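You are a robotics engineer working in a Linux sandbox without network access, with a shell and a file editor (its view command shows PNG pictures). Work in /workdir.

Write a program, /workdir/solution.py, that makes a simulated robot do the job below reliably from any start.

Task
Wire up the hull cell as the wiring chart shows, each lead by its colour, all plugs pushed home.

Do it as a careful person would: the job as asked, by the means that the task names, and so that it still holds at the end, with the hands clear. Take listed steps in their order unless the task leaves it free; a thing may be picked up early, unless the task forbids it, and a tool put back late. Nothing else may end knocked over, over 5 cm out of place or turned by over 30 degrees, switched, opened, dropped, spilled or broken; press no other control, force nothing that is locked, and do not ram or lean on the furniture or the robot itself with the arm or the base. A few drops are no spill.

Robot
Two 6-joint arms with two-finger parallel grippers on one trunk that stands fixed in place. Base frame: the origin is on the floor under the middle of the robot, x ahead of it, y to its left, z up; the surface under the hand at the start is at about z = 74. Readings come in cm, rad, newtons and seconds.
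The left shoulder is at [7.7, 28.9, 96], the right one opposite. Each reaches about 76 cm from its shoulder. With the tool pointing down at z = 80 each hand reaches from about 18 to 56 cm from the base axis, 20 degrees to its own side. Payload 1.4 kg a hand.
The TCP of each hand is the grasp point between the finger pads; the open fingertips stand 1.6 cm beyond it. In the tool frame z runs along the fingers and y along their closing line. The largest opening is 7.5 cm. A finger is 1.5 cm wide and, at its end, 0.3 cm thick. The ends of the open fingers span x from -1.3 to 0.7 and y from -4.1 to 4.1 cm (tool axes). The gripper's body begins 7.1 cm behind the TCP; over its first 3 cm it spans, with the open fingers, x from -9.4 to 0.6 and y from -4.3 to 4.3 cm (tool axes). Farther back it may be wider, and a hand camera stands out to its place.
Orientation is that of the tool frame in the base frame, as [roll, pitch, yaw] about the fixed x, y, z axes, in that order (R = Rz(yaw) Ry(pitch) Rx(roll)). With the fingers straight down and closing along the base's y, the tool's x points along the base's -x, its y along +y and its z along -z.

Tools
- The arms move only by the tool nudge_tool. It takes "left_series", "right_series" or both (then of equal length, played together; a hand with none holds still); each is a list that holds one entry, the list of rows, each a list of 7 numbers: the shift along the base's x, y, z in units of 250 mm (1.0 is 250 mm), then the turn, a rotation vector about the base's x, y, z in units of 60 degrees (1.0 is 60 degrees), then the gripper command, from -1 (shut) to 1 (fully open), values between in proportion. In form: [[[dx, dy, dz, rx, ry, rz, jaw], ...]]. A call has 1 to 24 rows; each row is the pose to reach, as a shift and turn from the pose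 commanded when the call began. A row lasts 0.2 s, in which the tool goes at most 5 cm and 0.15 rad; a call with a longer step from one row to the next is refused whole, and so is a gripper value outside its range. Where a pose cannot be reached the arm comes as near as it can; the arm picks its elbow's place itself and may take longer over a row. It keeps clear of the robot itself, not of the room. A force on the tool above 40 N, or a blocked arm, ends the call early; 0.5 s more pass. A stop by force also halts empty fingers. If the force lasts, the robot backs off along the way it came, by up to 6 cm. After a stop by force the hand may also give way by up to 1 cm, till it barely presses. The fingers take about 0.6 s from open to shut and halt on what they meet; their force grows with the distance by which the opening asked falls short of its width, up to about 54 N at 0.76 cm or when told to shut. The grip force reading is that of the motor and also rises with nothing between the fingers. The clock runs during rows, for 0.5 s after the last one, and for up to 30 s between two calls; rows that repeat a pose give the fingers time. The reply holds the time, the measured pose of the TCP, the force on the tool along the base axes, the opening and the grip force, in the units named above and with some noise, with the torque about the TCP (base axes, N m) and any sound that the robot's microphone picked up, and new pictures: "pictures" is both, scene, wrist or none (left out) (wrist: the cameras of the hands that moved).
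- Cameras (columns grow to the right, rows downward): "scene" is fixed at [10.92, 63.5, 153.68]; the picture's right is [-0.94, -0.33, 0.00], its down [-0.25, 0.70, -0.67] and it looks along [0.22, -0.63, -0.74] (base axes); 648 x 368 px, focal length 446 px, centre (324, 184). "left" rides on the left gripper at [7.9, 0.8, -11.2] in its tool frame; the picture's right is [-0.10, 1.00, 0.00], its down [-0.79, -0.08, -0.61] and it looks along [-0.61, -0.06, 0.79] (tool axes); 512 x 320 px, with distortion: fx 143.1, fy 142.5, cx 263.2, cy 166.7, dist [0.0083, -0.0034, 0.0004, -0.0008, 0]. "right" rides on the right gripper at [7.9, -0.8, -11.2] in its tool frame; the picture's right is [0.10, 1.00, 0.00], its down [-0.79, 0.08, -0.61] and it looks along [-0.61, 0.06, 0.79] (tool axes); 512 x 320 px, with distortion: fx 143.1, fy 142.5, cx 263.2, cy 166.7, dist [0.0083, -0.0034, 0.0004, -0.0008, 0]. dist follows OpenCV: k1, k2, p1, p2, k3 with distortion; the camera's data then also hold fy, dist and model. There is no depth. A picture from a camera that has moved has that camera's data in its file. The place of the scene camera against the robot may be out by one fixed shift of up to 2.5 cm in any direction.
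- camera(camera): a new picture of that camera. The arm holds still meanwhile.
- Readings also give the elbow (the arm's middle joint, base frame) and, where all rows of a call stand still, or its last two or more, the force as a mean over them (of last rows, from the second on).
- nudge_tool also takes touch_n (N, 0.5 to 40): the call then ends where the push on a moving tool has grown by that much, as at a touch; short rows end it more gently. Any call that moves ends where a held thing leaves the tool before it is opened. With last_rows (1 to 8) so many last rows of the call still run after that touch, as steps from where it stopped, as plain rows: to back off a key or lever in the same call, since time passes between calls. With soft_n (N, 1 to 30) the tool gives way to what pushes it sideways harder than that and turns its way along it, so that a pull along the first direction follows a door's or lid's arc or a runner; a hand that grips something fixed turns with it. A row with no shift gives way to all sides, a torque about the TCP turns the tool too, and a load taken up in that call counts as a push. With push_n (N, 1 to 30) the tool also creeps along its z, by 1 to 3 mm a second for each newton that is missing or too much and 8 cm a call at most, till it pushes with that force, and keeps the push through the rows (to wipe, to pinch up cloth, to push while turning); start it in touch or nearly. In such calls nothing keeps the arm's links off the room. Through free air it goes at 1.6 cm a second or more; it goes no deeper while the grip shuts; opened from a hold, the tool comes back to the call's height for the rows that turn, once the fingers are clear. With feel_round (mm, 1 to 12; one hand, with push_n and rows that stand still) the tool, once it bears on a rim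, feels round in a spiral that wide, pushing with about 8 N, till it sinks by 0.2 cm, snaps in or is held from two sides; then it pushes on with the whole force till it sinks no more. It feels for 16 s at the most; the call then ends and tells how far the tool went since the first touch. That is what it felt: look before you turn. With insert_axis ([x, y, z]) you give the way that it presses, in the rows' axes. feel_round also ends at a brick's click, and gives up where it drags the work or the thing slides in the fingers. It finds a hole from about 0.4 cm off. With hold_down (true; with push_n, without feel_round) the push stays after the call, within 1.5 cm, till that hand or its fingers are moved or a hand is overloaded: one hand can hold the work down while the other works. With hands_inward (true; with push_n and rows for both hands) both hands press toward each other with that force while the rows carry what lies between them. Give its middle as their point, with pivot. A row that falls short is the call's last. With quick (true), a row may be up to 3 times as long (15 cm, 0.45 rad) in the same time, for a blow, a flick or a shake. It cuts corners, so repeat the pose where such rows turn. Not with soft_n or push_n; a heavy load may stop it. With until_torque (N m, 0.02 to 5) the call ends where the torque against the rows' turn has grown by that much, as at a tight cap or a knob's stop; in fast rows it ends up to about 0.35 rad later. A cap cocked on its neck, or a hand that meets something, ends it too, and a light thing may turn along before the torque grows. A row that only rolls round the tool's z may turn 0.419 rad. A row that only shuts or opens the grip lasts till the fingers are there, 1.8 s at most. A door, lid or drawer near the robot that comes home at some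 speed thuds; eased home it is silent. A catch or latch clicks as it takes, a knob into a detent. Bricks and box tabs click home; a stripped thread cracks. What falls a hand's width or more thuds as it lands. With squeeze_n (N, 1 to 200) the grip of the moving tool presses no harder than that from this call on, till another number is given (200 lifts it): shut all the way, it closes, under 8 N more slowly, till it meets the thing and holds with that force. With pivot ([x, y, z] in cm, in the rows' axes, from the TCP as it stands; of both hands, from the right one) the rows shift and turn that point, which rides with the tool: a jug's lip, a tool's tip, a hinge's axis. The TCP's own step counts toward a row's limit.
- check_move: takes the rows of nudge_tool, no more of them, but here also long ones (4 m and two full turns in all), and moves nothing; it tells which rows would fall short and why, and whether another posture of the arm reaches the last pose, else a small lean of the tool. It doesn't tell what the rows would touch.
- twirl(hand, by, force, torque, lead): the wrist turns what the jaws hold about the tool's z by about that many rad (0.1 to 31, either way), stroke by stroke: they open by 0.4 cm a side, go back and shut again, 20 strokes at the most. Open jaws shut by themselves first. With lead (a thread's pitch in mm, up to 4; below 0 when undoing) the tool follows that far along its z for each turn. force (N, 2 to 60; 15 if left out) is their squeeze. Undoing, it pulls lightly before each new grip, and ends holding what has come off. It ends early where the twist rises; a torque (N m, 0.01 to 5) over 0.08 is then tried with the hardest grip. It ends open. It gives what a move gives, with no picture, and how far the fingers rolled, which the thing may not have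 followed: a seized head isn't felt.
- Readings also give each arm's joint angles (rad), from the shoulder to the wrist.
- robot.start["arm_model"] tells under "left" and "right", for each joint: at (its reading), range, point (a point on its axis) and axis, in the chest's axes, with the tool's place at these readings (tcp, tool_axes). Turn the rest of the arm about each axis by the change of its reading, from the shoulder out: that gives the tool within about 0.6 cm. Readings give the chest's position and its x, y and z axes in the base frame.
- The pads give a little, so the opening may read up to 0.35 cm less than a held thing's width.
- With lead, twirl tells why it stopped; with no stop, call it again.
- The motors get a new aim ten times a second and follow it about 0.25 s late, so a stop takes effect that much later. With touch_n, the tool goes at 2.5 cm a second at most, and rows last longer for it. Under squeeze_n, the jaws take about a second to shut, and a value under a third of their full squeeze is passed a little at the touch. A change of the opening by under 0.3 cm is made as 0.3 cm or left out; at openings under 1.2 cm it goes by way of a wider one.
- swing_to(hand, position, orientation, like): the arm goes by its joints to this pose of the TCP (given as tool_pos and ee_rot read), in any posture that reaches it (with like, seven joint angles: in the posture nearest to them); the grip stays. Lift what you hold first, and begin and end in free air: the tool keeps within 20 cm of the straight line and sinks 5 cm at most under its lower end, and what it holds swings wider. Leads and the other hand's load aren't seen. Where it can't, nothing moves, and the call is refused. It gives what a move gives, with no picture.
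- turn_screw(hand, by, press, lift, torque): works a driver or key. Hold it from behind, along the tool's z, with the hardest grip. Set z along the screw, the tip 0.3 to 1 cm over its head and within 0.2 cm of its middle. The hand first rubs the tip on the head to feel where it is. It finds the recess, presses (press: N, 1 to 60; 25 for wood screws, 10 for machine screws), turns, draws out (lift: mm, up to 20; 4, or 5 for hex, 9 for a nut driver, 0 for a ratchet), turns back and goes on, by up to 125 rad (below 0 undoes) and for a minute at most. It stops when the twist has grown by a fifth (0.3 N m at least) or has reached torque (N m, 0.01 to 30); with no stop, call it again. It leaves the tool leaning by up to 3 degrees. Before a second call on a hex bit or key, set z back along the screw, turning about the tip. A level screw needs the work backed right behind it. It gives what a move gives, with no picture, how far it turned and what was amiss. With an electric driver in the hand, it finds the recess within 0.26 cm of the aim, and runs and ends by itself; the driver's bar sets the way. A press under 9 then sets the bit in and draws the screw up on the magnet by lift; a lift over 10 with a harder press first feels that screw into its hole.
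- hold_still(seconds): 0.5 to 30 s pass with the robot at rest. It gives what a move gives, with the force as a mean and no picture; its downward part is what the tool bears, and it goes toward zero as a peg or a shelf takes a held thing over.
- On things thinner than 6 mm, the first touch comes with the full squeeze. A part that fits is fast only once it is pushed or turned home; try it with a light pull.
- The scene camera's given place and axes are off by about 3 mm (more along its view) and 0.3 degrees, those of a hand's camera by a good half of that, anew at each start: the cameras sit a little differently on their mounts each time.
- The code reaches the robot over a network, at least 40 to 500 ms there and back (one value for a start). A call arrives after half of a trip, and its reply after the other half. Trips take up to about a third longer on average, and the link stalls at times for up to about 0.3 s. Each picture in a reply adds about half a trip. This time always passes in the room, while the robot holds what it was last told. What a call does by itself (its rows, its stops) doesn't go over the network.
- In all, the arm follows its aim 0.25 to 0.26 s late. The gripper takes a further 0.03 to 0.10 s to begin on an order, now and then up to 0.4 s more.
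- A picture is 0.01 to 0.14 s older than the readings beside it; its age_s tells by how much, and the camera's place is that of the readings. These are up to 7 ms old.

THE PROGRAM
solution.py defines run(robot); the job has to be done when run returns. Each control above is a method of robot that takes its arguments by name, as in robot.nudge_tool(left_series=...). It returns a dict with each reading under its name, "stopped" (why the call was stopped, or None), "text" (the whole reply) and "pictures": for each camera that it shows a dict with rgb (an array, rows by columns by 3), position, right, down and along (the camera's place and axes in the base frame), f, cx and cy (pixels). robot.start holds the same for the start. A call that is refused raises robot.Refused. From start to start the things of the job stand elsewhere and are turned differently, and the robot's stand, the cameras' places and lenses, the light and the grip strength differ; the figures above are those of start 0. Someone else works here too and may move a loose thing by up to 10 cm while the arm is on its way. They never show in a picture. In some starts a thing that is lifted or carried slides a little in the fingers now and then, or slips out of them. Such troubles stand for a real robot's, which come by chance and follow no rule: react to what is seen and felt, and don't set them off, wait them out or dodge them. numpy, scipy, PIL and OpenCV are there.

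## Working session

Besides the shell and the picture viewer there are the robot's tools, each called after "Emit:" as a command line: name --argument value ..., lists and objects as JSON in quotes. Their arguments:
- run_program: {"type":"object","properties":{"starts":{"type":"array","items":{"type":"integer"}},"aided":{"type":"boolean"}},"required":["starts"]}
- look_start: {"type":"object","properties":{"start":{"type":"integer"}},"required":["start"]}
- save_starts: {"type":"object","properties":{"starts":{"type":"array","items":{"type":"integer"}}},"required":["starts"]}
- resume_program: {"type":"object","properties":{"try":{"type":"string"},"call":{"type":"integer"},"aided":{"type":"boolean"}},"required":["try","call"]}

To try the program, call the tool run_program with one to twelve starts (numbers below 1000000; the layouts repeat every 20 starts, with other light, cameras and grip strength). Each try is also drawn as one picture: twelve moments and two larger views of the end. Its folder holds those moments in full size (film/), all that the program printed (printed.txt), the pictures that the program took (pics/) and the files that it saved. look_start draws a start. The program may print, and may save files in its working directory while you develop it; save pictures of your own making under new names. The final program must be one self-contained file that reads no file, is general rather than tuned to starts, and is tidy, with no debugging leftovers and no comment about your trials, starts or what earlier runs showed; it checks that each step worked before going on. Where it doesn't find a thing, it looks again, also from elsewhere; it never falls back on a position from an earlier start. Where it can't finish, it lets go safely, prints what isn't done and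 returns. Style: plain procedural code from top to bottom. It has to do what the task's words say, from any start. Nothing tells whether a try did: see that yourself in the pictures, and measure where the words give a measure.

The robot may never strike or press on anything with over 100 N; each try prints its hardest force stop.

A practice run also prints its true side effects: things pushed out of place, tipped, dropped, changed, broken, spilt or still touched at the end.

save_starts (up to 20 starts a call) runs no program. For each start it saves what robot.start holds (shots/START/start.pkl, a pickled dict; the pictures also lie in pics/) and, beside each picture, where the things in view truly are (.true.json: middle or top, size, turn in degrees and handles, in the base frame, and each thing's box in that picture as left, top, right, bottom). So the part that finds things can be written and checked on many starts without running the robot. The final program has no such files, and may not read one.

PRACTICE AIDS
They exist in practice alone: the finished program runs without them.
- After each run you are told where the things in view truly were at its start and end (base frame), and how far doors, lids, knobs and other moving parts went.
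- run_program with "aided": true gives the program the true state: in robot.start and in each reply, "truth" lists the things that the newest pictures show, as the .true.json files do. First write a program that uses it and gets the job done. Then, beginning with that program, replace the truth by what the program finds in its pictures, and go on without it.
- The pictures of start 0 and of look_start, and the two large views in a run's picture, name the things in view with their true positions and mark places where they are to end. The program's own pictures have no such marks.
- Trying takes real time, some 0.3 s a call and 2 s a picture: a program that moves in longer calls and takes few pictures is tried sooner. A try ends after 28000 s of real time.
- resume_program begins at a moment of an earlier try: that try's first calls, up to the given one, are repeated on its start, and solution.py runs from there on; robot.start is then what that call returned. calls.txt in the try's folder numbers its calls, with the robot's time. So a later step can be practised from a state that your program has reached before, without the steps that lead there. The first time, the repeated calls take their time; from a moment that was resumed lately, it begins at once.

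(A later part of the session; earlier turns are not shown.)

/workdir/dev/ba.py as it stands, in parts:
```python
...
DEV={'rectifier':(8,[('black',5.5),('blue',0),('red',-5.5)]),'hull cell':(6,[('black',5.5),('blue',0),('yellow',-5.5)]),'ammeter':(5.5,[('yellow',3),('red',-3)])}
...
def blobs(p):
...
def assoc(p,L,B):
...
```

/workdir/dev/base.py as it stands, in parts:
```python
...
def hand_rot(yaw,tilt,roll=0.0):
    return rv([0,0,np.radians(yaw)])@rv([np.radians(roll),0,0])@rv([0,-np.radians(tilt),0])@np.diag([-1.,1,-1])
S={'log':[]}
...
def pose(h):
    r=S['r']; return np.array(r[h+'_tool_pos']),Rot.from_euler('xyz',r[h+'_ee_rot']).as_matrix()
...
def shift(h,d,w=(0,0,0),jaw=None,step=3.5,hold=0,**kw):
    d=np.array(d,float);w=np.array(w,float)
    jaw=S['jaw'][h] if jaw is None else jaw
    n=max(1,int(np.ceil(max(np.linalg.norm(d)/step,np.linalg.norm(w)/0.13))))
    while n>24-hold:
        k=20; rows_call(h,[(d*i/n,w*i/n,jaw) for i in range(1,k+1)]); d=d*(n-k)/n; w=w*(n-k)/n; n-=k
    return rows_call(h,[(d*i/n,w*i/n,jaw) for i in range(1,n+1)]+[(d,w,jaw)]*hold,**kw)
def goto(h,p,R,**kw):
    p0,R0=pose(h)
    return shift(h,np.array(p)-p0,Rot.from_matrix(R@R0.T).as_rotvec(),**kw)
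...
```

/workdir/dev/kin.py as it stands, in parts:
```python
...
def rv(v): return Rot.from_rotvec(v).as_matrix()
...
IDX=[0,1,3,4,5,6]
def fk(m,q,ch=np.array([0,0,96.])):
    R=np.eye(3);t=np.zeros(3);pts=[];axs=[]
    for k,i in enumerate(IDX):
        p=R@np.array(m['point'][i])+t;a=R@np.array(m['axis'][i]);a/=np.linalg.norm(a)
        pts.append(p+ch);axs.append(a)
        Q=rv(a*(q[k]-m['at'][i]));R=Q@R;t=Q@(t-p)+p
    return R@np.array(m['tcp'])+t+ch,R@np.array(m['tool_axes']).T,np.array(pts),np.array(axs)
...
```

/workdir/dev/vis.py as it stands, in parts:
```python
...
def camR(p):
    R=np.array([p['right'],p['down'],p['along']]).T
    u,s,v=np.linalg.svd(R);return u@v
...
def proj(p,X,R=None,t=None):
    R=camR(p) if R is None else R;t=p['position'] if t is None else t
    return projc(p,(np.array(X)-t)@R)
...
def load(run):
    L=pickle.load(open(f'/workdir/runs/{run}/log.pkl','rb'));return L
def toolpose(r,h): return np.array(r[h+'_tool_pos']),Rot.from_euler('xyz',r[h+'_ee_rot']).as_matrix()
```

```bash
cd /workdir/dev; cat > t2.py <<'EOF'
from vis import *
res=pickle.load(open('../tmp/poses.pkl','rb'))
for st in (0,4):
  for h,rr,tt,RR,n in res[st]:
    tp,TR=toolpose(rr,h);w=Rot.from_matrix(RR@TR.T).as_rotvec(degrees=True)
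    print(st,h[0],n,np.delete(rr[h+'_joint angles'],2),'dp',tt-tp,'dR',w.round(1),'tool',(TR.T@w).round(1))
EOF
python3 t2.py
```

```text
0 l 6 [0.55 0.29 1.44 1.41 1.56 0.55] dp [ 0.84 -0.09 -0.3 ] dR [ 1.1 -0.   3.1] tool [-1.1 -0.1 -3.1]
0 r 6 [0.56 0.31 1.42 1.41 1.56 0.56] dp [-0.13 -0.13  0.42] dR [-0.4  0.7  4. ] tool [ 0.4  0.8 -4. ]
0 l 7 [1.11 0.66 1.63 0.32 2.2  0.77] dp [ 0.08  0.06 -0.04] dR [-1.2 -1.4  2.4] tool [-1.  -1.6 -2.4]
0 l 8 [0.96 0.39 2.12 0.14 2.19 0.78] dp [0.17 0.19 0.13] dR [-1.1 -1.5  2.3] tool [-0.8 -1.4 -2.4]
0 l 6 [ 0.64  0.    2.56 -0.09  2.    0.5 ] dp [ 0.41  0.35 -0.16] dR [-1.7 -2.5  1.7] tool [ 0.  -2.5 -2.4]
0 l 5 [0.7  0.09 2.46 0.11 2.23 0.88] dp [0.47 0.61 0.08] dR [-1.5 -2.9  1.9] tool [ 0.3 -2.3 -3. ]
0 l 5 [ 0.46 -0.11  2.62 -0.15  1.54 -0.04] dp [ 0.54  0.04 -0.04] dR [-1.4  0.4  1.8] tool [-0.3 -0.4 -2.2]
0 l 5 [ 1.09  0.25  2.11 -0.02  1.62  0.04] dp [-0.05 -0.14 -0.08] dR [0.2 0.6 3.5] tool [-2.3  0.5 -2.7]
0 l 6 [0.61 0.19 1.66 1.28 1.56 0.59] dp [ 0.48 -0.14 -0.23] dR [ 1.  -0.8  2.8] tool [-1.  -0.8 -2.8]
0 r 5 [1.22 0.68 1.23 0.9  2.29 1.09] dp [-0.26 -0.02 -0.74] dR [-5.  -0.6  2.5] tool [ 1.8 -0.6 -5.3]
0 r 6 [1.13 0.73 1.48 0.39 2.21 0.79] dp [-0.34 -0.11 -0.67] dR [-4.8 -1.3  2.8] tool [ 1.4 -0.5 -5.5]
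0 r 7 [1.   0.46 1.99 0.23 2.21 0.82] dp [-0.56 -0.06 -0.41] dR [-4.4 -0.4  3.1] tool [ 1.  -0.5 -5.3]
0 r 6 [0.78 0.15 2.36 0.2  2.25 0.96] dp [-0.61 -0.17 -0.05] dR [-3.7  1.1  3.2] tool [ 0.4 -0.2 -4.9]
0 r 6 [ 0.57 -0.05  2.58 -0.17  1.62  0.03] dp [-0.6  -0.17 -0.03] dR [-3.2 -1.   3.2] tool [ 0.1  0.7 -4.6]
0 r 5 [0.84 0.1  1.78 1.03 1.83 0.81] dp [-0.28 -0.42  0.16] dR [-2.1  1.   4. ] tool [ 0.6  1.  -4.4]
0 r 5 [0.85 0.16 1.7  1.2  1.91 1.35] dp [-0.09 -0.56  0.48] dR [-1.1  2.5  4.4] tool [ 0.6  1.7 -4.9]
0 r 5 [0.82 0.07 1.84 0.9  1.63 0.12] dp [-0.87 -0.29  0.06] dR [-1.9 -1.4  4.1] tool [ 0.8  0.1 -4.6]
0 r 5 [1.13 0.34 1.99 0.01 1.64 0.07] dp [-0.22 -0.22 -0.6 ] dR [-3.7 -3.   2.3] tool [ 1.5  1.6 -4.8]
0 r 5 [ 1.07  0.56  1.84  0.02  1.22 -0.38] dp [ 0.27 -0.57 -0.55] dR [-1.3 -2.6  4. ] tool [-1.   1.3 -4.7]
0 r 6 [0.67 0.26 1.57 1.31 1.57 0.66] dp [ 0.05 -0.21  0.27] dR [-0.3  1.4  4.3] tool [ 0.2  1.4 -4.3]
0 r 5 [-0.   -0.44  2.52  0.56  1.41 -0.29] dp [-0.61 -0.14 -0.37] dR [-0.7 -1.3  4.2] tool [-1.1 -1.1 -4.2]
4 l 6 [0.53 0.26 1.48 1.4  1.56 0.53] dp [ 0.17  0.68 -0.1 ] dR [ 1.1 -2.9 -1. ] tool [-1.1 -2.9  1.1]
4 r 6 [0.48 0.18 1.48 1.47 1.58 0.48] dp [-0.63  0.77  0.12] dR [ 0.5 -6.5  2.9] tool [-0.6 -6.5 -2.9]
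4 l 5 [0.85 0.34 1.86 0.35 2.13 0.67] dp [0.2  0.47 0.56] dR [ 1.1 -1.8 -0. ] tool [-0.8 -1.8  0.8]
4 l 5 [1.02 0.75 1.14 0.77 2.22 0.86] dp [0.2  0.47 0.68] dR [ 1.  -1.6 -0.2] tool [-0.5 -1.6  0.9]
4 l 6 [0.94 0.83 1.32 0.35 2.1  0.6 ] dp [-0.18  0.22  0.5 ] dR [ 1.  -2.3 -0. ] tool [-0.9 -2.1  1. ]
4 l 6 [0.79 0.59 1.81 0.15 2.09 0.61] dp [-0.34  0.45  0.66] dR [ 0.9 -1.9 -1.4] tool [ 0.2 -1.9  1.6]
4 l 6 [ 0.47  0.28  2.25 -0.11  1.9   0.36] dp [0.08 0.26 0.45] dR [ 1.1 -1.5 -0.4] tool [-0.5 -1.5  1.1]
4 l 6 [0.54 0.34 2.15 0.08 2.14 0.7 ] dp [0.5  0.85 0.79] dR [ 0.9  0.1 -1.6] tool [ 0.5 -0.1  1.8]
4 l 6 [ 0.36  0.23  2.28 -0.14  1.47 -0.11] dp [0.19 0.07 0.19] dR [ 1.2 -2.   0.2] tool [-1.6 -1.1  1.3]
4 l 7 [ 0.53  0.26  1.8   0.54  1.56 -0.01] dp [0.35 0.24 0.18] dR [ 1.1 -2.   0.1] tool [-1.8 -1.2  0.9]
4 l 5 [ 0.59  0.29  1.58  0.93  1.54 -0.09] dp [0.18 0.11 0.09] dR [ 1.1 -2.7 -0.4] tool [-2.3 -1.4  1.3]
4 l 5 [ 0.89  0.45  1.83  0.06  1.48 -0.09] dp [-0.05 -0.23  0.35] dR [ 1.4 -2.6  2. ] tool [-3.5 -0.2  0.8]
4 l 5 [ 0.54  0.27  2.29 -0.06  1.1  -0.53] dp [ 0.19 -0.15  0.45] dR [ 1.7 -1.5  0.9] tool [-2.1  1.1  0.8]
4 l 6 [0.5  0.55 1.13 1.45 1.57 0.48] dp [-0.01  0.35  0.16] dR [ 1.3 -2.9 -1.2] tool [-1.3 -2.9  1.2]
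4 l 5 [-0.08 -0.02  2.21  0.47  1.38 -0.36] dp [-0.09  0.75  0.41] dR [ 1.8 -1.4 -0.1] tool [-1.9 -0.7  1.1]
4 l 5 [-0.29  0.04  2.3   0.28  0.93 -0.82] dp [-0.78  0.75 -0.47] dR [ 0.8 -4.4  0.3] tool [-2.6 -2.8  2.2]
4 r 5 [0.96 0.89 1.22 0.41 2.11 0.62] dp [-0.51  2.01  1.54] dR [-0.4 -2.6 -0.3] tool [ 0.8 -2.5 -0.4]
4 r 6 [0.81 0.63 1.75 0.18 2.11 0.63] dp [-0.66  1.49  1.51] dR [-0.4 -3.6  1.3] tool [-0.5 -3.6 -1.2]
4 r 6 [ 0.51  0.3   2.22 -0.09  1.92  0.39] dp [-0.56  1.32  1.81] dR [-1.3 -3.8  0.8] tool [ 0.3 -3.8 -1.5]
4 r 5 [0.57 0.36 2.1  0.11 2.16 0.74] dp [-0.45  1.16  1.68] dR [-1.1 -3.1  0.8] tool [-0.6 -3.3 -0.6]
4 r 5 [ 0.4   0.24  2.25 -0.13  1.49 -0.09] dp [-0.44  1.18  1.81] dR [-1.5 -4.6  0.7] tool [ 2.1 -3.3 -3. ]
4 r 5 [0.65 0.4  1.41 1.2  1.89 1.16] dp [0.2  1.14 0.94] dR [ 0.4 -3.2  2.4] tool [-2.7 -2.5 -1.6]
4 r 5 [ 0.58  0.29  2.26 -0.05  1.13 -0.5 ] dp [-0.11  1.37  1.28] dR [ 0.6 -5.9  1.7] tool [ 2.7 -2.5 -5. ]
4 r 5 [0.52 0.57 1.11 1.44 1.58 0.51] dp [-0.08  1.44  0.59] dR [ 0.1 -4.8  2.9] tool [-0.1 -4.8 -3. ]
4 r 5 [-0.25  0.04  2.32  0.26  0.96 -0.77] dp [-0.54 -0.19  0.91] dR [-3.  -6.   1.1] tool [ 3.6 -2.6 -5.2]
```

```bash
cd /workdir/dev; cat > ba3.py <<'EOF'
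from ba import *
from kin import fk,IDX
import ba
ba.DEV['ammeter']=(5.5,[('yellow',3),('red',-3)])
out=pickle.load(open('../tmp/assoc.pkl','rb'))
for st,(L,V) in out.items():
    M=load(f'004_start{st}')[0][1]['arm_model']
    X0=np.array([l[2] for l in L]);X0[[l[1]=='s' for l in L],2]=78.3
    sg=np.array([[.1,.1,.05] if l[1]=='s' else [.06,.1,.03] for l in L]);n=len(L)
    pre=[]
    for h,rr,p,x0,I,O in V:
        q=np.delete(rr[h+'_joint angles'],2);tp,TR,pts,axs=fk(M[h],q);t2,R2=toolpose(rr,h)
        pre.append((pts,axs));
        if np.linalg.norm(tp-t2)>.3:print('fk diff',tp-t2)
    def cam(x,k):
        h,rr,p,x0,I,O=V[k];y=x[3*n:].reshape(2,-1)[int(h=='right')];pts,axs=pre[k]
        R=camR(p);t=p['position']+R@y[6:9];R=R@rv(y[9:12])
        for j in range(5,-1,-1):
            Q=rv(axs[j]*y[j]);R=Q@R;t=Q@(t-pts[j])+pts[j]
        return R,t
    def pix(x):
        X=X0+x[:3*n].reshape(n,3)
        return [proj(V[k][2],X[V[k][4]],*cam(x,k))-V[k][5] for k in range(len(V))]
    def f(x):
        r=[(x[:3*n].reshape(n,3)/sg).ravel(),(x[3*n:].reshape(2,-1)/np.r_[[.1]*6,[.15]*3,[.003]*3]).ravel()]
        return np.concatenate(r+[e.ravel()/.7 for e in pix(x)])
    s=least_squares(f,np.zeros(3*n+24),loss='soft_l1',max_nfev=25);x=s.x
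    E=pix(x)
    for h,y in zip(('left','right'),x[3*n:].reshape(2,-1)):
        print(st,h,'dq',np.degrees(y[:6]),'cam',y[6:9],np.degrees(y[9:]),'rms px',np.sqrt(np.mean(np.concatenate([e for e,v in zip(E,V) if v[0]==h])**2)))
    if st in (0,4):
        for e,v in zip(E,V):print('   ',v[0][0],np.delete(v[1][v[0]+'_joint angles'],2),e.mean(0),e.std(0))
EOF
python3 ba3.py
```

```text
0 left dq [-0.14  1.11 -0.43  0.03  1.24  2.9 ] cam [-0.06  0.57 -0.04] [-0.   -0.26 -0.12] rms px 0.8653286666927432
0 right dq [-0.41  1.43 -1.12  1.41 -0.31 -4.47] cam [ 0.13  0.36 -0.38] [-0.1   0.36  0.08] rms px 1.0587185509170238
    l [0.55 0.29 1.44 1.41 1.56 0.55] [0.42 0.08] [0.33 0.29]
    r [0.56 0.31 1.42 1.41 1.56 0.56] [-0.41  1.  ] [0.56 0.29]
    l [1.11 0.66 1.63 0.32 2.2  0.77] [-0.19 -0.14] [0.33 0.15]
    l [0.96 0.39 2.12 0.14 2.19 0.78] [ 0.27 -0.24] [0.63 0.29]
    l [ 0.64  0.    2.56 -0.09  2.    0.5 ] [-1.15  0.75] [1.41 0.41]
    l [0.7  0.09 2.46 0.11 2.23 0.88] [0.96 1.05] [1.05 0.47]
    l [ 0.46 -0.11  2.62 -0.15  1.54 -0.04] [-0.84  0.08] [0.92 0.95]
    l [ 1.09  0.25  2.11 -0.02  1.62  0.04] [ 0.81 -0.52] [0.46 0.21]
    l [0.61 0.19 1.66 1.28 1.56 0.59] [-0.42 -0.54] [0.25 0.39]
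    r [1.22 0.68 1.23 0.9  2.29 1.09] [-0.59  0.18] [0.59 0.23]
    r [1.13 0.73 1.48 0.39 2.21 0.79] [0.34 0.21] [0.37 0.28]
    r [1.   0.46 1.99 0.23 2.21 0.82] [ 0.64 -0.23] [0.39 0.43]
    r [0.78 0.15 2.36 0.2  2.25 0.96] [-0.5   0.51] [0.17 0.51]
    r [ 0.57 -0.05  2.58 -0.17  1.62  0.03] [1.19 0.19] [0.6  0.31]
    r [0.84 0.1  1.78 1.03 1.83 0.81] [-0.43 -0.17] [0.39 0.69]
    r [0.85 0.16 1.7  1.2  1.91 1.35] [ 1.03 -0.26] [2.84 0.4 ]
    r [0.82 0.07 1.84 0.9  1.63 0.12] [-0.03 -0.44] [0.44 0.57]
    r [1.13 0.34 1.99 0.01 1.64 0.07] [-2.26 -1.7 ] [1.66 0.74]
    r [ 1.07  0.56  1.84  0.02  1.22 -0.38] [ 0.22 -0.35] [0.4  0.51]
    r [0.67 0.26 1.57 1.31 1.57 0.66] [0.57 0.21] [0.53 0.19]
    r [-0.   -0.44  2.52  0.56  1.41 -0.29] [-0.2  -0.03] [0.81 0.7 ]
1 left dq [-0.41  1.58 -1.52  2.12  1.2  -2.73] cam [-0.25  0.16  0.2 ] [-0.72  0.07  0.13] rms px 1.1123510551134148
1 right dq [ 1.04 -1.52  2.14 -4.58 -0.51  2.99] cam [-0.42  0.02 -0.52] [ 0.14 -0.33 -0.07] rms px 1.4421515324277019
4 left dq [ 0.45  0.44 -0.22 -0.37  2.08 -0.6 ] cam [-0.07  0.38 -0.15] [-0.56  0.22  0.22] rms px 2.0085170422364973
4 right dq [ 1.33 -2.25  2.94 -4.96  1.08 -1.53] cam [ 0.43  0.39 -0.37] [-0.08 -0.39 -0.84] rms px 1.40888902764536
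    l [0.53 0.26 1.48 1.4  1.56 0.53] [0.12 0.38] [1.07 0.55]
    r [0.48 0.18 1.48 1.47 1.58 0.48] [0.88 0.54] [0.68 0.61]
    l [0.85 0.34 1.86 0.35 2.13 0.67] [ 0.88 -0.01] [0.33 0.2 ]
    l [1.02 0.75 1.14 0.77 2.22 0.86] [ 0.83 -0.01] [1.06 0.18]
    l [0.94 0.83 1.32 0.35 2.1  0.6 ] [-0.47 -0.63] [0.3  0.79]
    l [0.79 0.59 1.81 0.15 2.09 0.61] [-3.1  -0.23] [6.08 0.46]
    l [ 0.47  0.28  2.25 -0.11  1.9   0.36] [-1.25  0.01] [0.52 0.54]
    l [0.54 0.34 2.15 0.08 2.14 0.7 ] [2.19 1.86] [3.35 2.5 ]
    l [ 0.36  0.23  2.28 -0.14  1.47 -0.11] [-0.92  0.28] [0.47 0.38]
    l [ 0.53  0.26  1.8   0.54  1.56 -0.01] [0.64 0.02] [0.7  0.31]
    l [ 0.59  0.29  1.58  0.93  1.54 -0.09] [ 0.2  -0.19] [0.5  0.25]
    l [ 0.89  0.45  1.83  0.06  1.48 -0.09] [ 1.87 -0.4 ] [0.53 0.57]
    l [ 0.54  0.27  2.29 -0.06  1.1  -0.53] [-0.41  0.83] [1.54 2.35]
    l [0.5  0.55 1.13 1.45 1.57 0.48] [-1.31 -0.11] [1.   0.17]
    l [-0.08 -0.02  2.21  0.47  1.38 -0.36] [-0.21 -0.3 ] [0.29 1.03]
    l [-0.29  0.04  2.3   0.28  0.93 -0.82] [ 0.54 -1.61] [0.27 3.96]
    r [0.96 0.89 1.22 0.41 2.11 0.62] [ 0.96 -1.15] [1.8  1.07]
    r [0.81 0.63 1.75 0.18 2.11 0.63] [ 0.5  -1.24] [0.35 1.18]
    r [ 0.51  0.3   2.22 -0.09  1.92  0.39] [0.03 0.39] [0.22 0.33]
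    r [0.57 0.36 2.1  0.11 2.16 0.74] [-2.95  1.  ] [0.57 0.95]
    r [ 0.4   0.24  2.25 -0.13  1.49 -0.09] [-1.23  0.79] [1.49 0.65]
    r [0.65 0.4  1.41 1.2  1.89 1.16] [-0.51  0.11] [0.3  0.34]
    r [ 0.58  0.29  2.26 -0.05  1.13 -0.5 ] [0.76 1.35] [1.73 1.61]
    r [0.52 0.57 1.11 1.44 1.58 0.51] [ 0.94 -1.17] [0.48 0.34]
    r [-0.25  0.04  2.32  0.26  0.96 -0.77] [-0.1  -0.61] [0.85 0.99]
7 left dq [ 0.37  0.6  -0.45  0.19  1.91 -2.5 ] cam [-0.08  0.2  -0.17] [-0.19 -0.06  0.02] rms px 1.7682715896398855
7 right dq [-0.88  1.38 -1.38  1.62 -0.6  -3.53] cam [ 0.08  0.14 -0.11] [-0.38  0.23  0.04] rms px 1.312308142142805
```

```bash
cd /workdir/dev; cat > t3.py <<'EOF'
from ba import *
C=[]
for st in (0,1,4,7):
    for t,r in load(f'004_start{st}'):
        for h in ('left','right'):
            if r.get('pictures') and h in r['pictures']:
                p=r['pictures'][h]
                for b in blobs(p):
                    x,y=b[2].astype(int)
                    if b[1]=='p' and 120<x<400 and 40<y<150 and b[3]>6:C.append((b[3],p['rgb'][y-30:y+30,x-50:x+50][::-1,::-1,::-1]))
C.sort(key=lambda c:-c[0]);ims=[cv2.resize(np.ascontiguousarray(c[1]),None,fx=4,fy=4,interpolation=cv2.INTER_CUBIC) for c in C[:12]]
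cv2.imwrite('../tmp/a.png',np.vstack([np.hstack(ims[i:i+3]) for i in (0,3,6,9)]))
EOF
python3 t3.py
```

```text
(no output)
```

View /workdir/tmp/a.png

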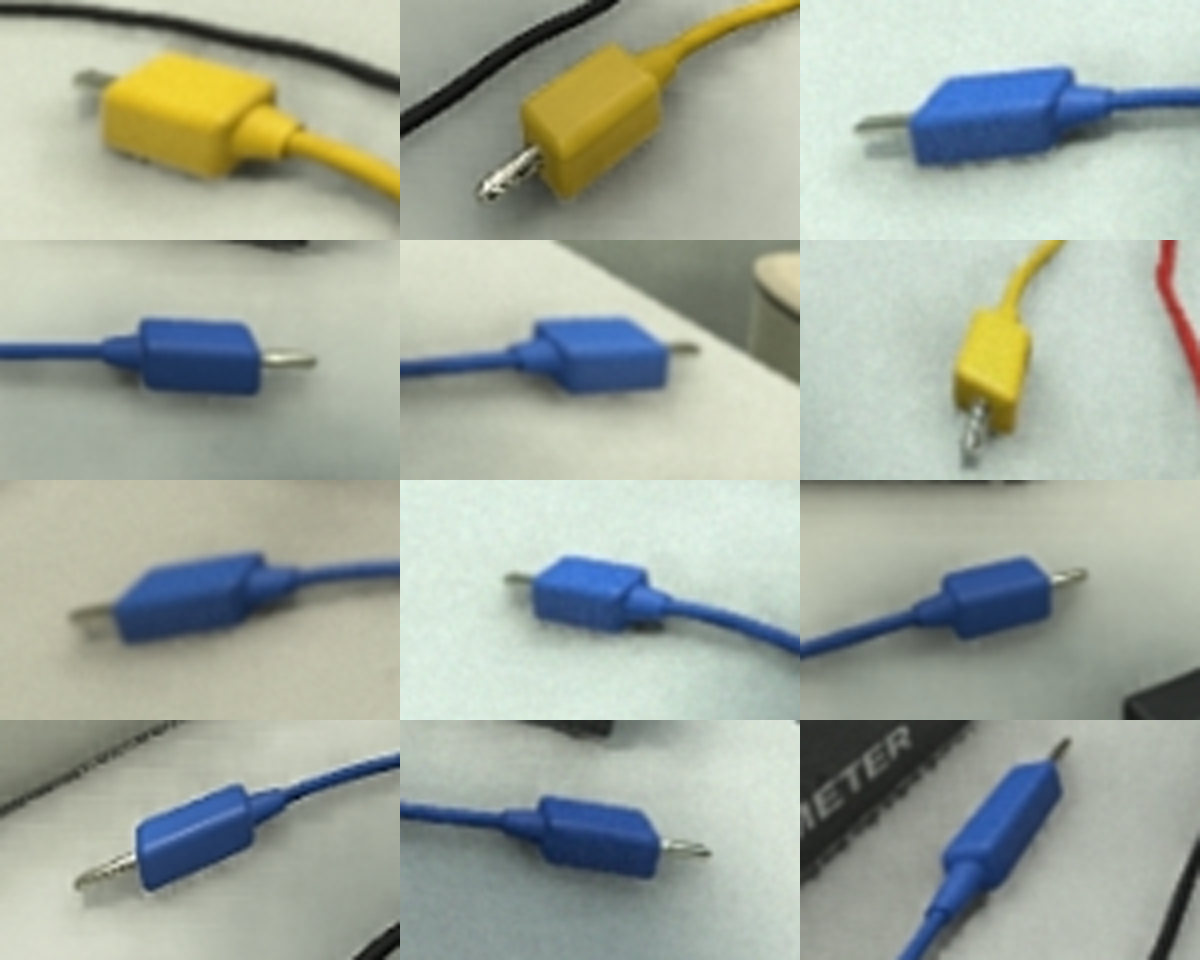

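```bash
cd /workdir; cat > dev/e3.py <<'EOF'
def main(robot):
    goto('right',[25,-40,100],hand_rot(0,0))
    h='left';m=robot.start['arm_model'][h]
    goto(h,[40,10,84],hand_rot(0,45),hold=3)
    q=np.delete(S['r'][h+'_joint angles'],2);qc=q.copy();rec=[]
    def step(dq,hold=0):
        nonlocal qc
        p0,R0,_,_=fk(m,qc);qc=qc+dq;p1,R1,_,_=fk(m,qc)
        shift(h,p1-p0,Rot.from_matrix(R1@R0.T).as_rotvec(),hold=hold)
        p,R=pose(h);qq=np.delete(S['r'][h+'_joint angles'],2)
        rec.append((qc.copy(),qq,S['r']['time'],p,R,S['r'][h+'_ft_force'],S['r'][h+'_moment']))
    for sg,n in ((1,14),(-1,20),(1,14)):
        for k in range(n): step(np.ones(6)*0.003*sg)
        for k in range(5): step(np.zeros(6),hold=4)
    for d in (-0.04,0.04,-0.02,0.02):
        step(np.ones(6)*d)
        for k in range(3): step(np.zeros(6))
    pickle.dump(rec,open('rec.pkl','wb'))
EOF
sed -n '/^IDX/,/^def things/p' dev/kin.py | head -n -1 > tmp/k.py; cat dev/base.py tmp/k.py dev/e3.py > solution.py
```

```text
(no output)
```

Emit:
run_program --starts '[0,4]'

```text
start 0: the program ran to its end; ended at 78 s after 81 calls; force stops 0; side effects: none; picture: runs/005_start0/film.png
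truly, at the start (base frame, cm): red lead middle [19.5, -0.8, 74.3]; red plug middle [18.5, 26.9, 74.7], turned 66.0 degrees; red plug middle [20.2, -28.5, 74.7], turned 100.0 degrees; yellow lead middle [23.6, 3.4, 74.3]; yellow plug middle [23.0, 23.1, 74.7], turned 125.0 degrees; yellow plug middle [24.3, -16.3, 74.7], turned 102.0 degrees; black lead middle [43.1, 14.0, 74.3]; black plug middle [46.4, 37.5, 74.7], turned 7.0 degrees; black plug middle [39.7, -9.4, 74.7], turned 56.0 degrees; blue lead middle [35.3, 2.8, 74.3]; blue plug middle [34.0, 26.4, 74.7], turned 97.0 degrees; blue plug middle [36.8, -20.9, 74.7], turned 95.0 degrees; ammeter middle [49.6, -18.4, 80.4], turned -106.0 degrees; rectifier middle [54.1, 21.0, 79.1], turned -87.0 degrees; hull cell middle [53.6, 1.4, 81.1], turned -91.0 degrees; green specimen middle [33.5, 46.0, 75.2], turned 58.0 degrees
truly, at the end (base frame, cm): red lead middle [19.5, -0.8, 74.3]; red plug middle [18.5, 26.9, 74.7], turned 66.0 degrees; red plug middle [20.2, -28.5, 74.7], turned 100.0 degrees; yellow lead middle [23.6, 3.4, 74.3]; yellow plug middle [23.0, 23.1, 74.7], turned 125.0 degrees; yellow plug middle [24.3, -16.3, 74.7], turned 102.0 degrees; black lead middle [43.1, 14.0, 74.3]; black plug middle [46.4, 37.5, 74.7], turned 7.0 degrees; black plug middle [39.7, -9.4, 74.7], turned 56.0 degrees; blue lead middle [35.3, 2.8, 74.3]; blue plug middle [34.0, 26.4, 74.7], turned 97.0 degrees; blue plug middle [36.8, -20.9, 74.7], turned 95.0 degrees; hull cell middle [53.6, 1.4, 81.1], turned -91.0 degrees; rectifier middle [54.1, 21.0, 79.1], turned -87.0 degrees; ammeter middle [49.6, -18.4, 80.4], turned -106.0 degrees; wiring chart middle [73.0, 3.4, 91.8], turned -89.0 degrees

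start 4: the program ran to its end; ended at 77 s after 81 calls; force stops 0; side effects: none; picture: runs/005_start4/film.png
truly, at the start (base frame, cm): red lead middle [29.8, 2.4, 74.3]; red plug middle [31.4, 30.1, 74.7], turned 61.0 degrees; red plug middle [28.1, -25.2, 74.7], turned 94.0 degrees; yellow lead middle [38.3, -7.0, 74.3]; yellow plug middle [40.3, 12.6, 74.7], turned 117.0 degrees; yellow plug middle [36.5, -26.6, 74.7], turned 94.0 degrees; black lead middle [42.0, 7.0, 74.3]; black plug middle [42.2, 30.7, 74.7], turned 71.0 degrees; black plug middle [41.7, -16.7, 74.7], turned 83.0 degrees; blue lead middle [45.2, -4.1, 74.3]; blue plug middle [48.7, 19.4, 74.7], turned 86.0 degrees; blue plug middle [41.9, -27.5, 74.7], turned 84.0 degrees; hull cell middle [59.0, 0.7, 81.1], turned -88.0 degrees; ammeter middle [62.0, -17.0, 80.4], turned -81.0 degrees; rectifier middle [62.8, 22.4, 79.1], turned -81.0 degrees; green specimen middle [43.5, 46.0, 75.2], turned 58.0 degrees
truly, at the end (base frame, cm): red lead middle [29.8, 2.4, 74.3]; red plug middle [31.4, 30.1, 74.7], turned 61.0 degrees; red plug middle [28.1, -25.2, 74.7], turned 94.0 degrees; yellow lead middle [38.3, -7.0, 74.3]; yellow plug middle [40.3, 12.6, 74.7], turned 117.0 degrees; yellow plug middle [36.5, -26.6, 74.7], turned 94.0 degrees; black lead middle [42.0, 7.0, 74.3]; black plug middle [42.2, 30.7, 74.7], turned 71.0 degrees; black plug middle [41.7, -16.7, 74.7], turned 83.0 degrees; blue lead middle [45.2, -4.1, 74.3]; blue plug middle [48.7, 19.4, 74.7], turned 86.0 degrees; blue plug middle [41.9, -27.5, 74.7], turned 84.0 degrees; hull cell middle [59.0, 0.7, 81.1], turned -88.0 degrees; rectifier middle [62.8, 22.4, 79.1], turned -81.0 degrees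; ammeter middle [62.0, -17.0, 80.4], turned -81.0 degrees; green specimen middle [43.5, 46.0, 75.2], turned 58.0 degrees
```

```bash
cd /workdir; python3 -c "
import pickle,numpy as np,cv2,glob
im=np.full((800,1500,3),255,np.uint8)
for s,f in enumerate(sorted(glob.glob('runs/005_*/rec.pkl'))):
    R=pickle.load(open(f,'rb'));qc=np.array([r[0] for r in R]);q=np.array([r[1] for r in R])
    for j in range(6):
        x0=(j%3)*500;y0=(j//3)*400+330
        for a,c in ((qc,(0,0,0)),(q,((0,0,255),(255,0,0))[s])):
            P=np.array([[x0+10+i*6,y0-60-(v-qc[0,j]+.003)*5000] for i,v in enumerate(a[:,j])]).astype(np.int32)
            cv2.polylines(im,[P],False,c,1)
            for p in P:cv2.circle(im,tuple(map(int,p)),2,c,-1)
cv2.imwrite('tmp/a.png',im)
"
```

```text
(no output)
```

View /workdir/tmp/a.png

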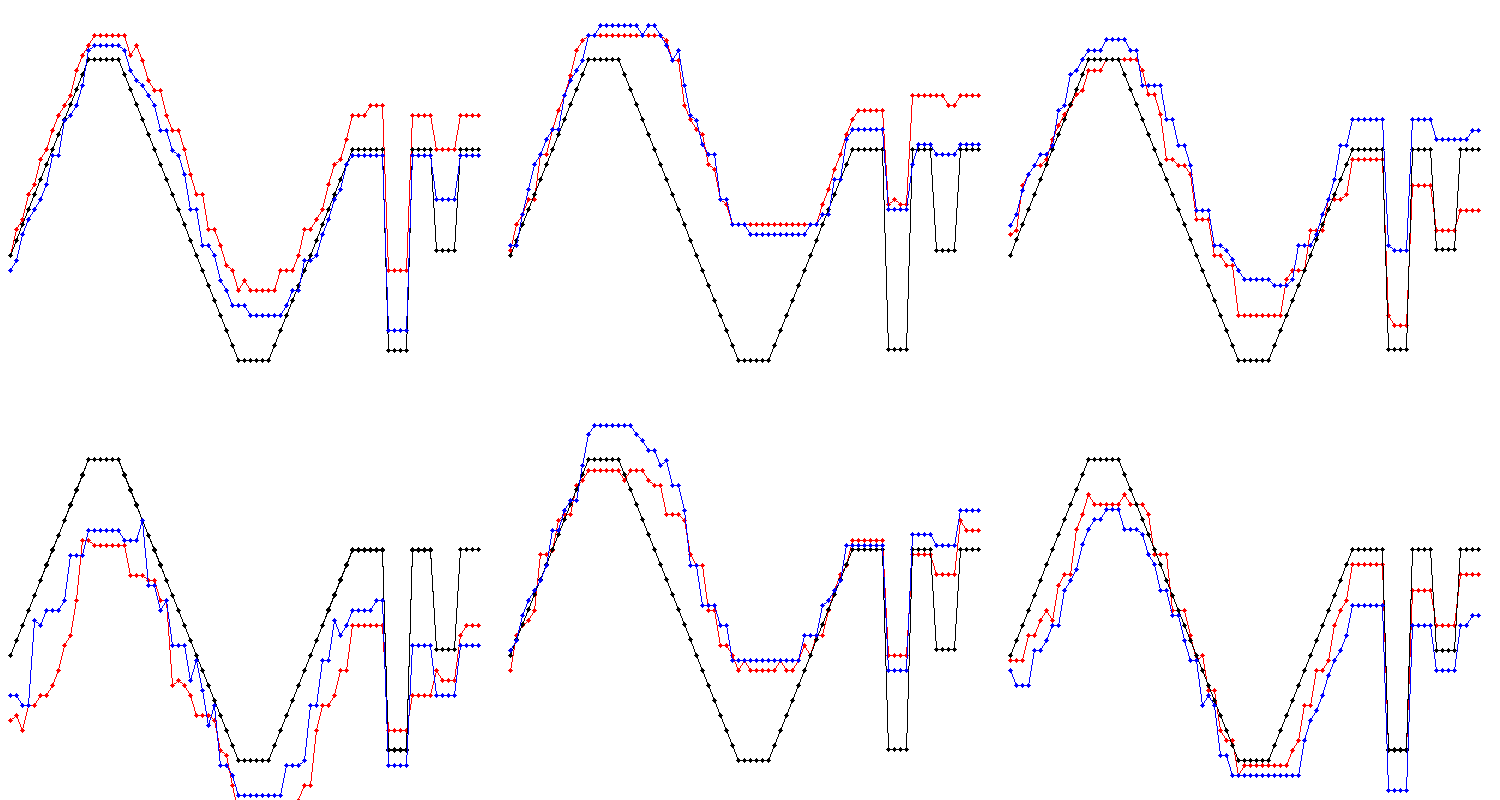

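```bash
cd /workdir; cat > dev/e4.py <<'EOF'
def main(robot):
    T={t['name']:t for t in robot.start['truth']}
    goto('right',[25,-45,100],hand_rot(0,0))
    h='left';f=open('out.txt','w')
    goto(h,[36,10,90],hand_rot(0,45),jaw=-1)
    for name,dep in (('rectifier',8),('hull cell',6),('ammeter',5.5)):
        t=T[name]; yaw=t['yaw']+90; n=np.array([np.cos(np.radians(yaw)),np.sin(np.radians(yaw)),0])
        c=np.array(t['centre']);c[2]=79.3
        p=c-n*(dep+5)
        goto(h,p,hand_rot(yaw,45));goto(h,p,hand_rot(yaw,45),hold=2,pictures='both')
        for k in range(14):
            r=shift(h,n*.4,hold=2,pictures='wrist' if k in (5,8,11,13) else 'none')
            tr=[(x['centre'],x['yaw']) for x in r.get('truth',[]) if x['name']==name]
            print(name,k,'dist %.2f'%((c-pose(h)[0])@n-dep),'z',r[h+'_tool_pos'][2],r[h+'_ft_force'],r[h+'_moment'],tr,r['stopped'],file=f)
            if r['stopped']:break
        shift(h,-n*8)
    f.close()
EOF
cat dev/base.py dev/e4.py > solution.py
```

```text
(no output)
```

Emit:
run_program --starts '[0]' --aided true

```text
start 0: the program ran to its end; ended at 66 s after 53 calls; force stops 0; side effects: none; picture: runs/006_start0/film.png
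truly, at the start (base frame, cm): red lead middle [19.5, -0.8, 74.3]; red plug middle [18.5, 26.9, 74.7], turned 66.0 degrees; red plug middle [20.2, -28.5, 74.7], turned 100.0 degrees; yellow lead middle [23.6, 3.4, 74.3]; yellow plug middle [23.0, 23.1, 74.7], turned 125.0 degrees; yellow plug middle [24.3, -16.3, 74.7], turned 102.0 degrees; black lead middle [43.1, 14.0, 74.3]; black plug middle [46.4, 37.5, 74.7], turned 7.0 degrees; black plug middle [39.7, -9.4, 74.7], turned 56.0 degrees; blue lead middle [35.3, 2.8, 74.3]; blue plug middle [34.0, 26.4, 74.7], turned 97.0 degrees; blue plug middle [36.8, -20.9, 74.7], turned 95.0 degrees; ammeter middle [49.6, -18.4, 80.4], turned -106.0 degrees; rectifier middle [54.1, 21.0, 79.1], turned -87.0 degrees; hull cell middle [53.6, 1.4, 81.1], turned -91.0 degrees; green specimen middle [33.5, 46.0, 75.2], turned 58.0 degrees
truly, at the end (base frame, cm): red lead middle [19.5, -0.8, 74.3]; red plug middle [18.5, 26.9, 74.7], turned 66.0 degrees; red plug middle [20.2, -28.5, 74.7], turned 100.0 degrees; yellow lead middle [23.6, 3.4, 74.3]; yellow plug middle [23.0, 23.1, 74.7], turned 125.0 degrees; yellow plug middle [24.3, -16.3, 74.7], turned 102.0 degrees; black lead middle [43.1, 14.0, 74.3]; black plug middle [46.4, 37.5, 74.7], turned 7.0 degrees; black plug middle [39.7, -9.4, 74.7], turned 56.0 degrees; blue lead middle [35.3, 2.8, 74.3]; blue plug middle [34.0, 26.4, 74.7], turned 97.0 degrees; blue plug middle [36.8, -20.9, 74.7], turned 95.0 degrees; ammeter middle [49.6, -18.6, 80.4], turned -104.0 degrees; hull cell middle [53.6, 1.4, 81.1], turned -91.0 degrees; rectifier middle [54.1, 21.0, 79.1], turned -87.0 degrees; wiring chart middle [73.0, 3.4, 91.8], turned -89.0 degrees
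```

```bash
cd /workdir; cat runs/006_start0/out.txt
```

```text
rectifier 0 dist 4.87 z 79.01 [-3.5, -0.3, 2.1] [0.02, -0.07, 0.09] [([54.1, 21.0, 79.1], -87.0)] None
rectifier 1 dist 4.43 z 79.08 [-3.0, 0.3, 1.8] [-0.02, -0.04, 0.06] [([54.1, 21.0, 79.1], -87.0)] None
rectifier 2 dist 3.96 z 79.1 [-4.0, 0.0, 0.5] [0.02, -0.06, 0.05] [([54.1, 21.0, 79.1], -87.0)] None
rectifier 3 dist 3.53 z 79.03 [-3.1, 0.2, 1.8] [0.0, -0.09, 0.1] [([54.1, 21.0, 79.1], -87.0)] None
rectifier 4 dist 3.07 z 79.14 [-2.7, 0.0, 1.7] [-0.02, -0.07, 0.07] [([54.1, 21.0, 79.1], -87.0)] None
rectifier 5 dist 2.65 z 79.1 [-3.5, 0.4, 0.9] [0.0, -0.04, 0.04] [([54.1, 21.0, 79.1], -87.0)] None
rectifier 6 dist 2.31 z 79.04 [-3.9, 0.4, 0.7] [-0.04, -0.07, 0.05] [([54.1, 21.0, 79.1], -87.0)] None
rectifier 7 dist 1.92 z 79.18 [-4.1, 0.7, 1.0] [0.0, -0.13, 0.05] [([54.1, 21.0, 79.1], -87.0)] None
rectifier 8 dist 1.59 z 79.04 [-5.3, 0.6, 1.3] [-0.03, -0.12, 0.09] [([54.1, 21.0, 79.1], -87.0)] None
rectifier 9 dist 1.55 z 78.71 [-3.9, 0.5, 1.2] [-0.05, -0.19, 0.09] [([54.1, 21.0, 79.1], -87.0)] None
rectifier 10 dist 1.53 z 78.59 [-6.3, 0.4, 2.8] [0.01, -0.13, 0.08] [([54.1, 21.0, 79.1], -87.0)] None
rectifier 11 dist 1.51 z 78.55 [-8.3, -0.2, 3.2] [-0.03, -0.16, 0.1] [([54.1, 21.0, 79.1], -87.0)] None
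rectifier 12 dist 1.50 z 78.27 [-8.3, -0.1, 3.7] [0.04, -0.01, 0.07] [([54.1, 21.0, 79.1], -87.0)] None
rectifier 13 dist 1.49 z 78.25 [-15.7, 0.8, 7.6] [-0.25, -1.14, -0.03] [([54.1, 21.0, 79.1], -87.0)] None
hull cell 0 dist 4.55 z 79.39 [-3.2, 4.0, 0.9] [-0.05, -0.09, 0.03] [([53.6, 1.4, 81.1], -91.0)] None
hull cell 1 dist 4.16 z 79.42 [-3.8, 2.4, 1.1] [-0.04, -0.09, 0.07] [([53.6, 1.4, 81.1], -91.0)] None
hull cell 2 dist 3.72 z 79.43 [-3.8, 3.0, 1.6] [-0.03, -0.08, 0.07] [([53.6, 1.4, 81.1], -91.0)] None
hull cell 3 dist 3.33 z 79.45 [-3.0, 2.1, 2.3] [-0.06, -0.05, 0.04] [([53.6, 1.4, 81.1], -91.0)] None
hull cell 4 dist 2.94 z 79.39 [-3.4, 4.1, 1.1] [-0.05, -0.05, 0.1] [([53.6, 1.4, 81.1], -91.0)] None
hull cell 5 dist 2.53 z 79.46 [-3.9, 2.9, 1.2] [-0.03, -0.04, 0.04] [([53.6, 1.4, 81.1], -91.0)] None
hull cell 6 dist 2.02 z 79.53 [-4.0, 2.5, 1.0] [-0.05, -0.07, 0.08] [([53.6, 1.4, 81.1], -91.0)] None
hull cell 7 dist 1.68 z 79.52 [-3.8, 3.6, 0.1] [-0.06, -0.09, 0.06] [([53.6, 1.4, 81.1], -91.0)] None
hull cell 8 dist 1.52 z 79.29 [-4.5, 2.5, 1.0] [-0.05, -0.12, 0.08] [([53.6, 1.4, 81.1], -91.0)] None
hull cell 9 dist 1.53 z 79.07 [-5.7, 2.7, 1.1] [-0.08, -0.16, 0.1] [([53.6, 1.4, 81.1], -91.0)] None
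hull cell 10 dist 1.30 z 78.97 [-5.0, 3.6, 1.9] [-0.05, -0.17, 0.09] [([53.6, 1.4, 81.1], -91.0)] None
hull cell 11 dist 1.28 z 78.97 [-8.0, 3.4, 2.8] [-0.09, -0.15, 0.08] [([53.6, 1.4, 81.1], -91.0)] None
hull cell 12 dist 1.26 z 78.95 [-8.3, 4.6, 4.5] [-0.09, -0.21, 0.11] [([53.6, 1.4, 81.1], -91.0)] None
hull cell 13 dist 1.24 z 78.95 [-11.1, 5.1, 5.2] [-0.05, -0.19, 0.11] [([53.6, 1.4, 81.1], -91.0)] None
ammeter 0 dist 4.65 z 79.26 [-3.3, 5.2, 1.3] [-0.07, -0.1, 0.03] [([49.6, -18.4, 80.4], -106.0)] None
ammeter 1 dist 4.33 z 79.31 [-4.0, 7.7, 1.2] [-0.05, -0.14, 0.05] [([49.6, -18.4, 80.4], -106.0)] None
ammeter 2 dist 3.98 z 79.25 [-3.3, 5.3, 1.1] [-0.06, -0.07, 0.11] [([49.6, -18.4, 80.4], -106.0)] None
ammeter 3 dist 3.58 z 79.3 [0.1, 1.0, -0.5] [-0.03, -0.03, 0.04] [([49.6, -18.4, 80.4], -106.0)] None
ammeter 4 dist 3.18 z 79.37 [-3.5, 5.6, 1.1] [-0.06, -0.04, 0.11] [([49.6, -18.4, 80.4], -106.0)] None
ammeter 5 dist 2.85 z 79.35 [-4.4, 7.1, 1.1] [-0.07, -0.09, 0.08] [([49.6, -18.4, 80.4], -106.0)] None
ammeter 6 dist 2.43 z 79.3 [-4.5, 5.8, 1.9] [-0.08, -0.08, 0.09] [([49.6, -18.4, 80.4], -106.0)] None
ammeter 7 dist 1.99 z 79.31 [-4.2, 6.1, 0.3] [-0.09, -0.06, 0.06] [([49.6, -18.4, 80.4], -106.0)] None
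ammeter 8 dist 1.64 z 79.39 [-4.4, 6.1, 1.1] [-0.05, -0.03, 0.09] [([49.6, -18.4, 80.4], -106.0)] None
ammeter 9 dist 1.50 z 79.36 [-6.1, 8.1, 2.0] [-0.27, -0.27, 0.02] [([49.6, -18.4, 80.4], -106.0)] None
ammeter 10 dist 1.57 z 79.39 [-7.4, 10.3, 2.7] [-0.48, -0.43, -0.03] [([49.6, -18.4, 80.4], -106.0)] None
ammeter 11 dist 1.62 z 79.45 [-11.0, 10.8, 3.8] [-0.62, -0.61, -0.02] [([49.6, -18.4, 80.4], -106.0)] None
ammeter 12 dist 1.69 z 79.49 [-13.2, 12.4, 5.9] [-0.72, -0.8, -0.05] [([49.6, -18.5, 80.4], -106.0)] None
ammeter 13 dist 1.49 z 79.59 [-9.5, 7.9, 5.3] [-0.62, -0.72, -0.06] [([49.7, -18.6, 80.4], -104.0)] None
```

```bash
cd /workdir; ls runs/006_start0/pics | grep left.png | tr '\n' ' '; python3 - <<'EOF'
import cv2,numpy as np
def g(f):
    a=cv2.imread(f)[110:320,130:400];a=(255*(a/255.)**.6).astype(np.uint8)
    a=cv2.resize(a,None,fx=3,fy=3,interpolation=cv2.INTER_CUBIC)
    for x in range(140,400,20):cv2.putText(a,str(x),((x-130)*3-10,10),0,.35,(0,0,255));cv2.line(a,((x-130)*3+1,12),((x-130)*3+1,18),(0,0,255))
    for y in range(120,320,20):cv2.putText(a,str(y),(8,(y-110)*3+4),0,.35,(0,0,255));cv2.line(a,(0,(y-110)*3+1),(6,(y-110)*3+1),(0,0,255))
    return a
cv2.imwrite('tmp/a.png',np.hstack([g('runs/003_start0/pics/003_left.png'),g('runs/006_start0/pics/004_left.png')]))
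EOF
```

```text
000_left.png 005_left.png 012_left.png 015_left.png 019_left.png 021_left.png 025_left.png 032_left.png 035_left.png 039_left.png 041_left.png 045_left.png 052_left.png 055_left.png 059_left.png 061_left.png [ WARN:0@0.020] global loadsave.cpp:275 findDecoder imread_('runs/006_start0/pics/004_left.png'): can't open/read file: check file path/integrity
Traceback (most recent call last):
  File "<stdin>", line 8, in <module>
  File "<stdin>", line 3, in g
TypeError: 'NoneType' object is not subscriptable
```

View /workdir/tmp/a.png

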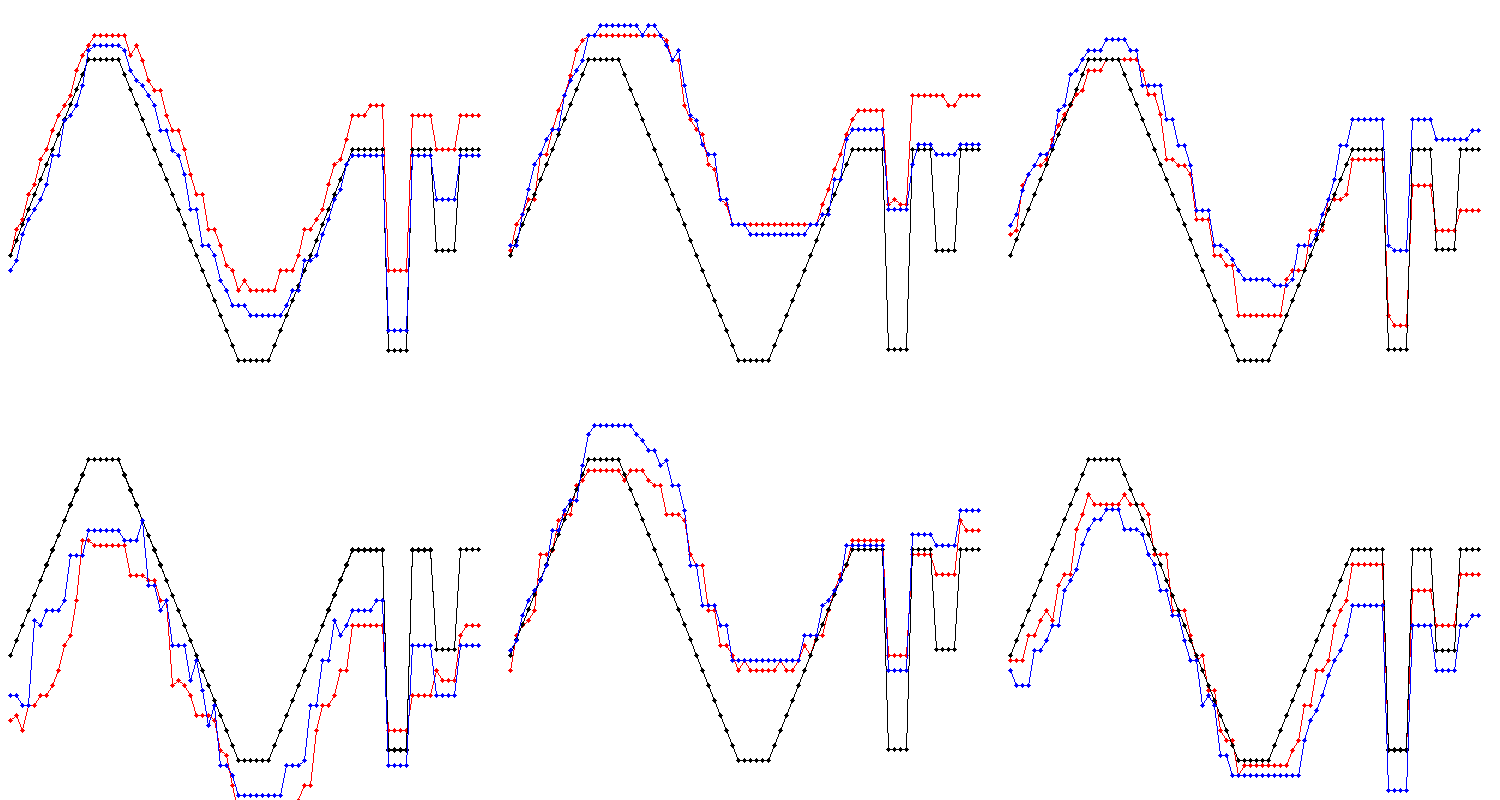

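```bash
cd /workdir; cat > dev/e5.py <<'EOF'
def main(robot):
    for h,s in (('left',1),('right',-1)):
        o='right' if h=='left' else 'left'
        goto(o,[22,-45*s,100],hand_rot(-20*s,0))
        for pos,yaw,tilt in (([30,6*s,80],-20*s,-25),([24,6*s,82],-50*s,-15)):
            goto(h,pos,hand_rot(yaw,tilt))
            for gap in (7.5,4,1.4,0):
                shift(h,[0,0,0],jaw=gap/3.75-1,hold=3,pictures='wrist',tag='')
        goto(h,[28,35*s,98],hand_rot(0,0),jaw=1)
    goto('left',[40,14,82],hand_rot(0,45),jaw=1.4/3.75-1);goto('left',[40,14,82],hand_rot(0,45))
    goto('right',[33,-8,94],hand_rot(90,45),hold=2,pictures='both');cam('left')
    goto('right',[36,-2,90],hand_rot(90,50),hold=2,pictures='both')
    goto('left',[36,30,95],hand_rot(0,0))
    goto('right',[36,-14,98],hand_rot(110,20),hold=2,pictures='both')
EOF
cat dev/base.py dev/e5.py > solution.py
```

```text
(no output)
```

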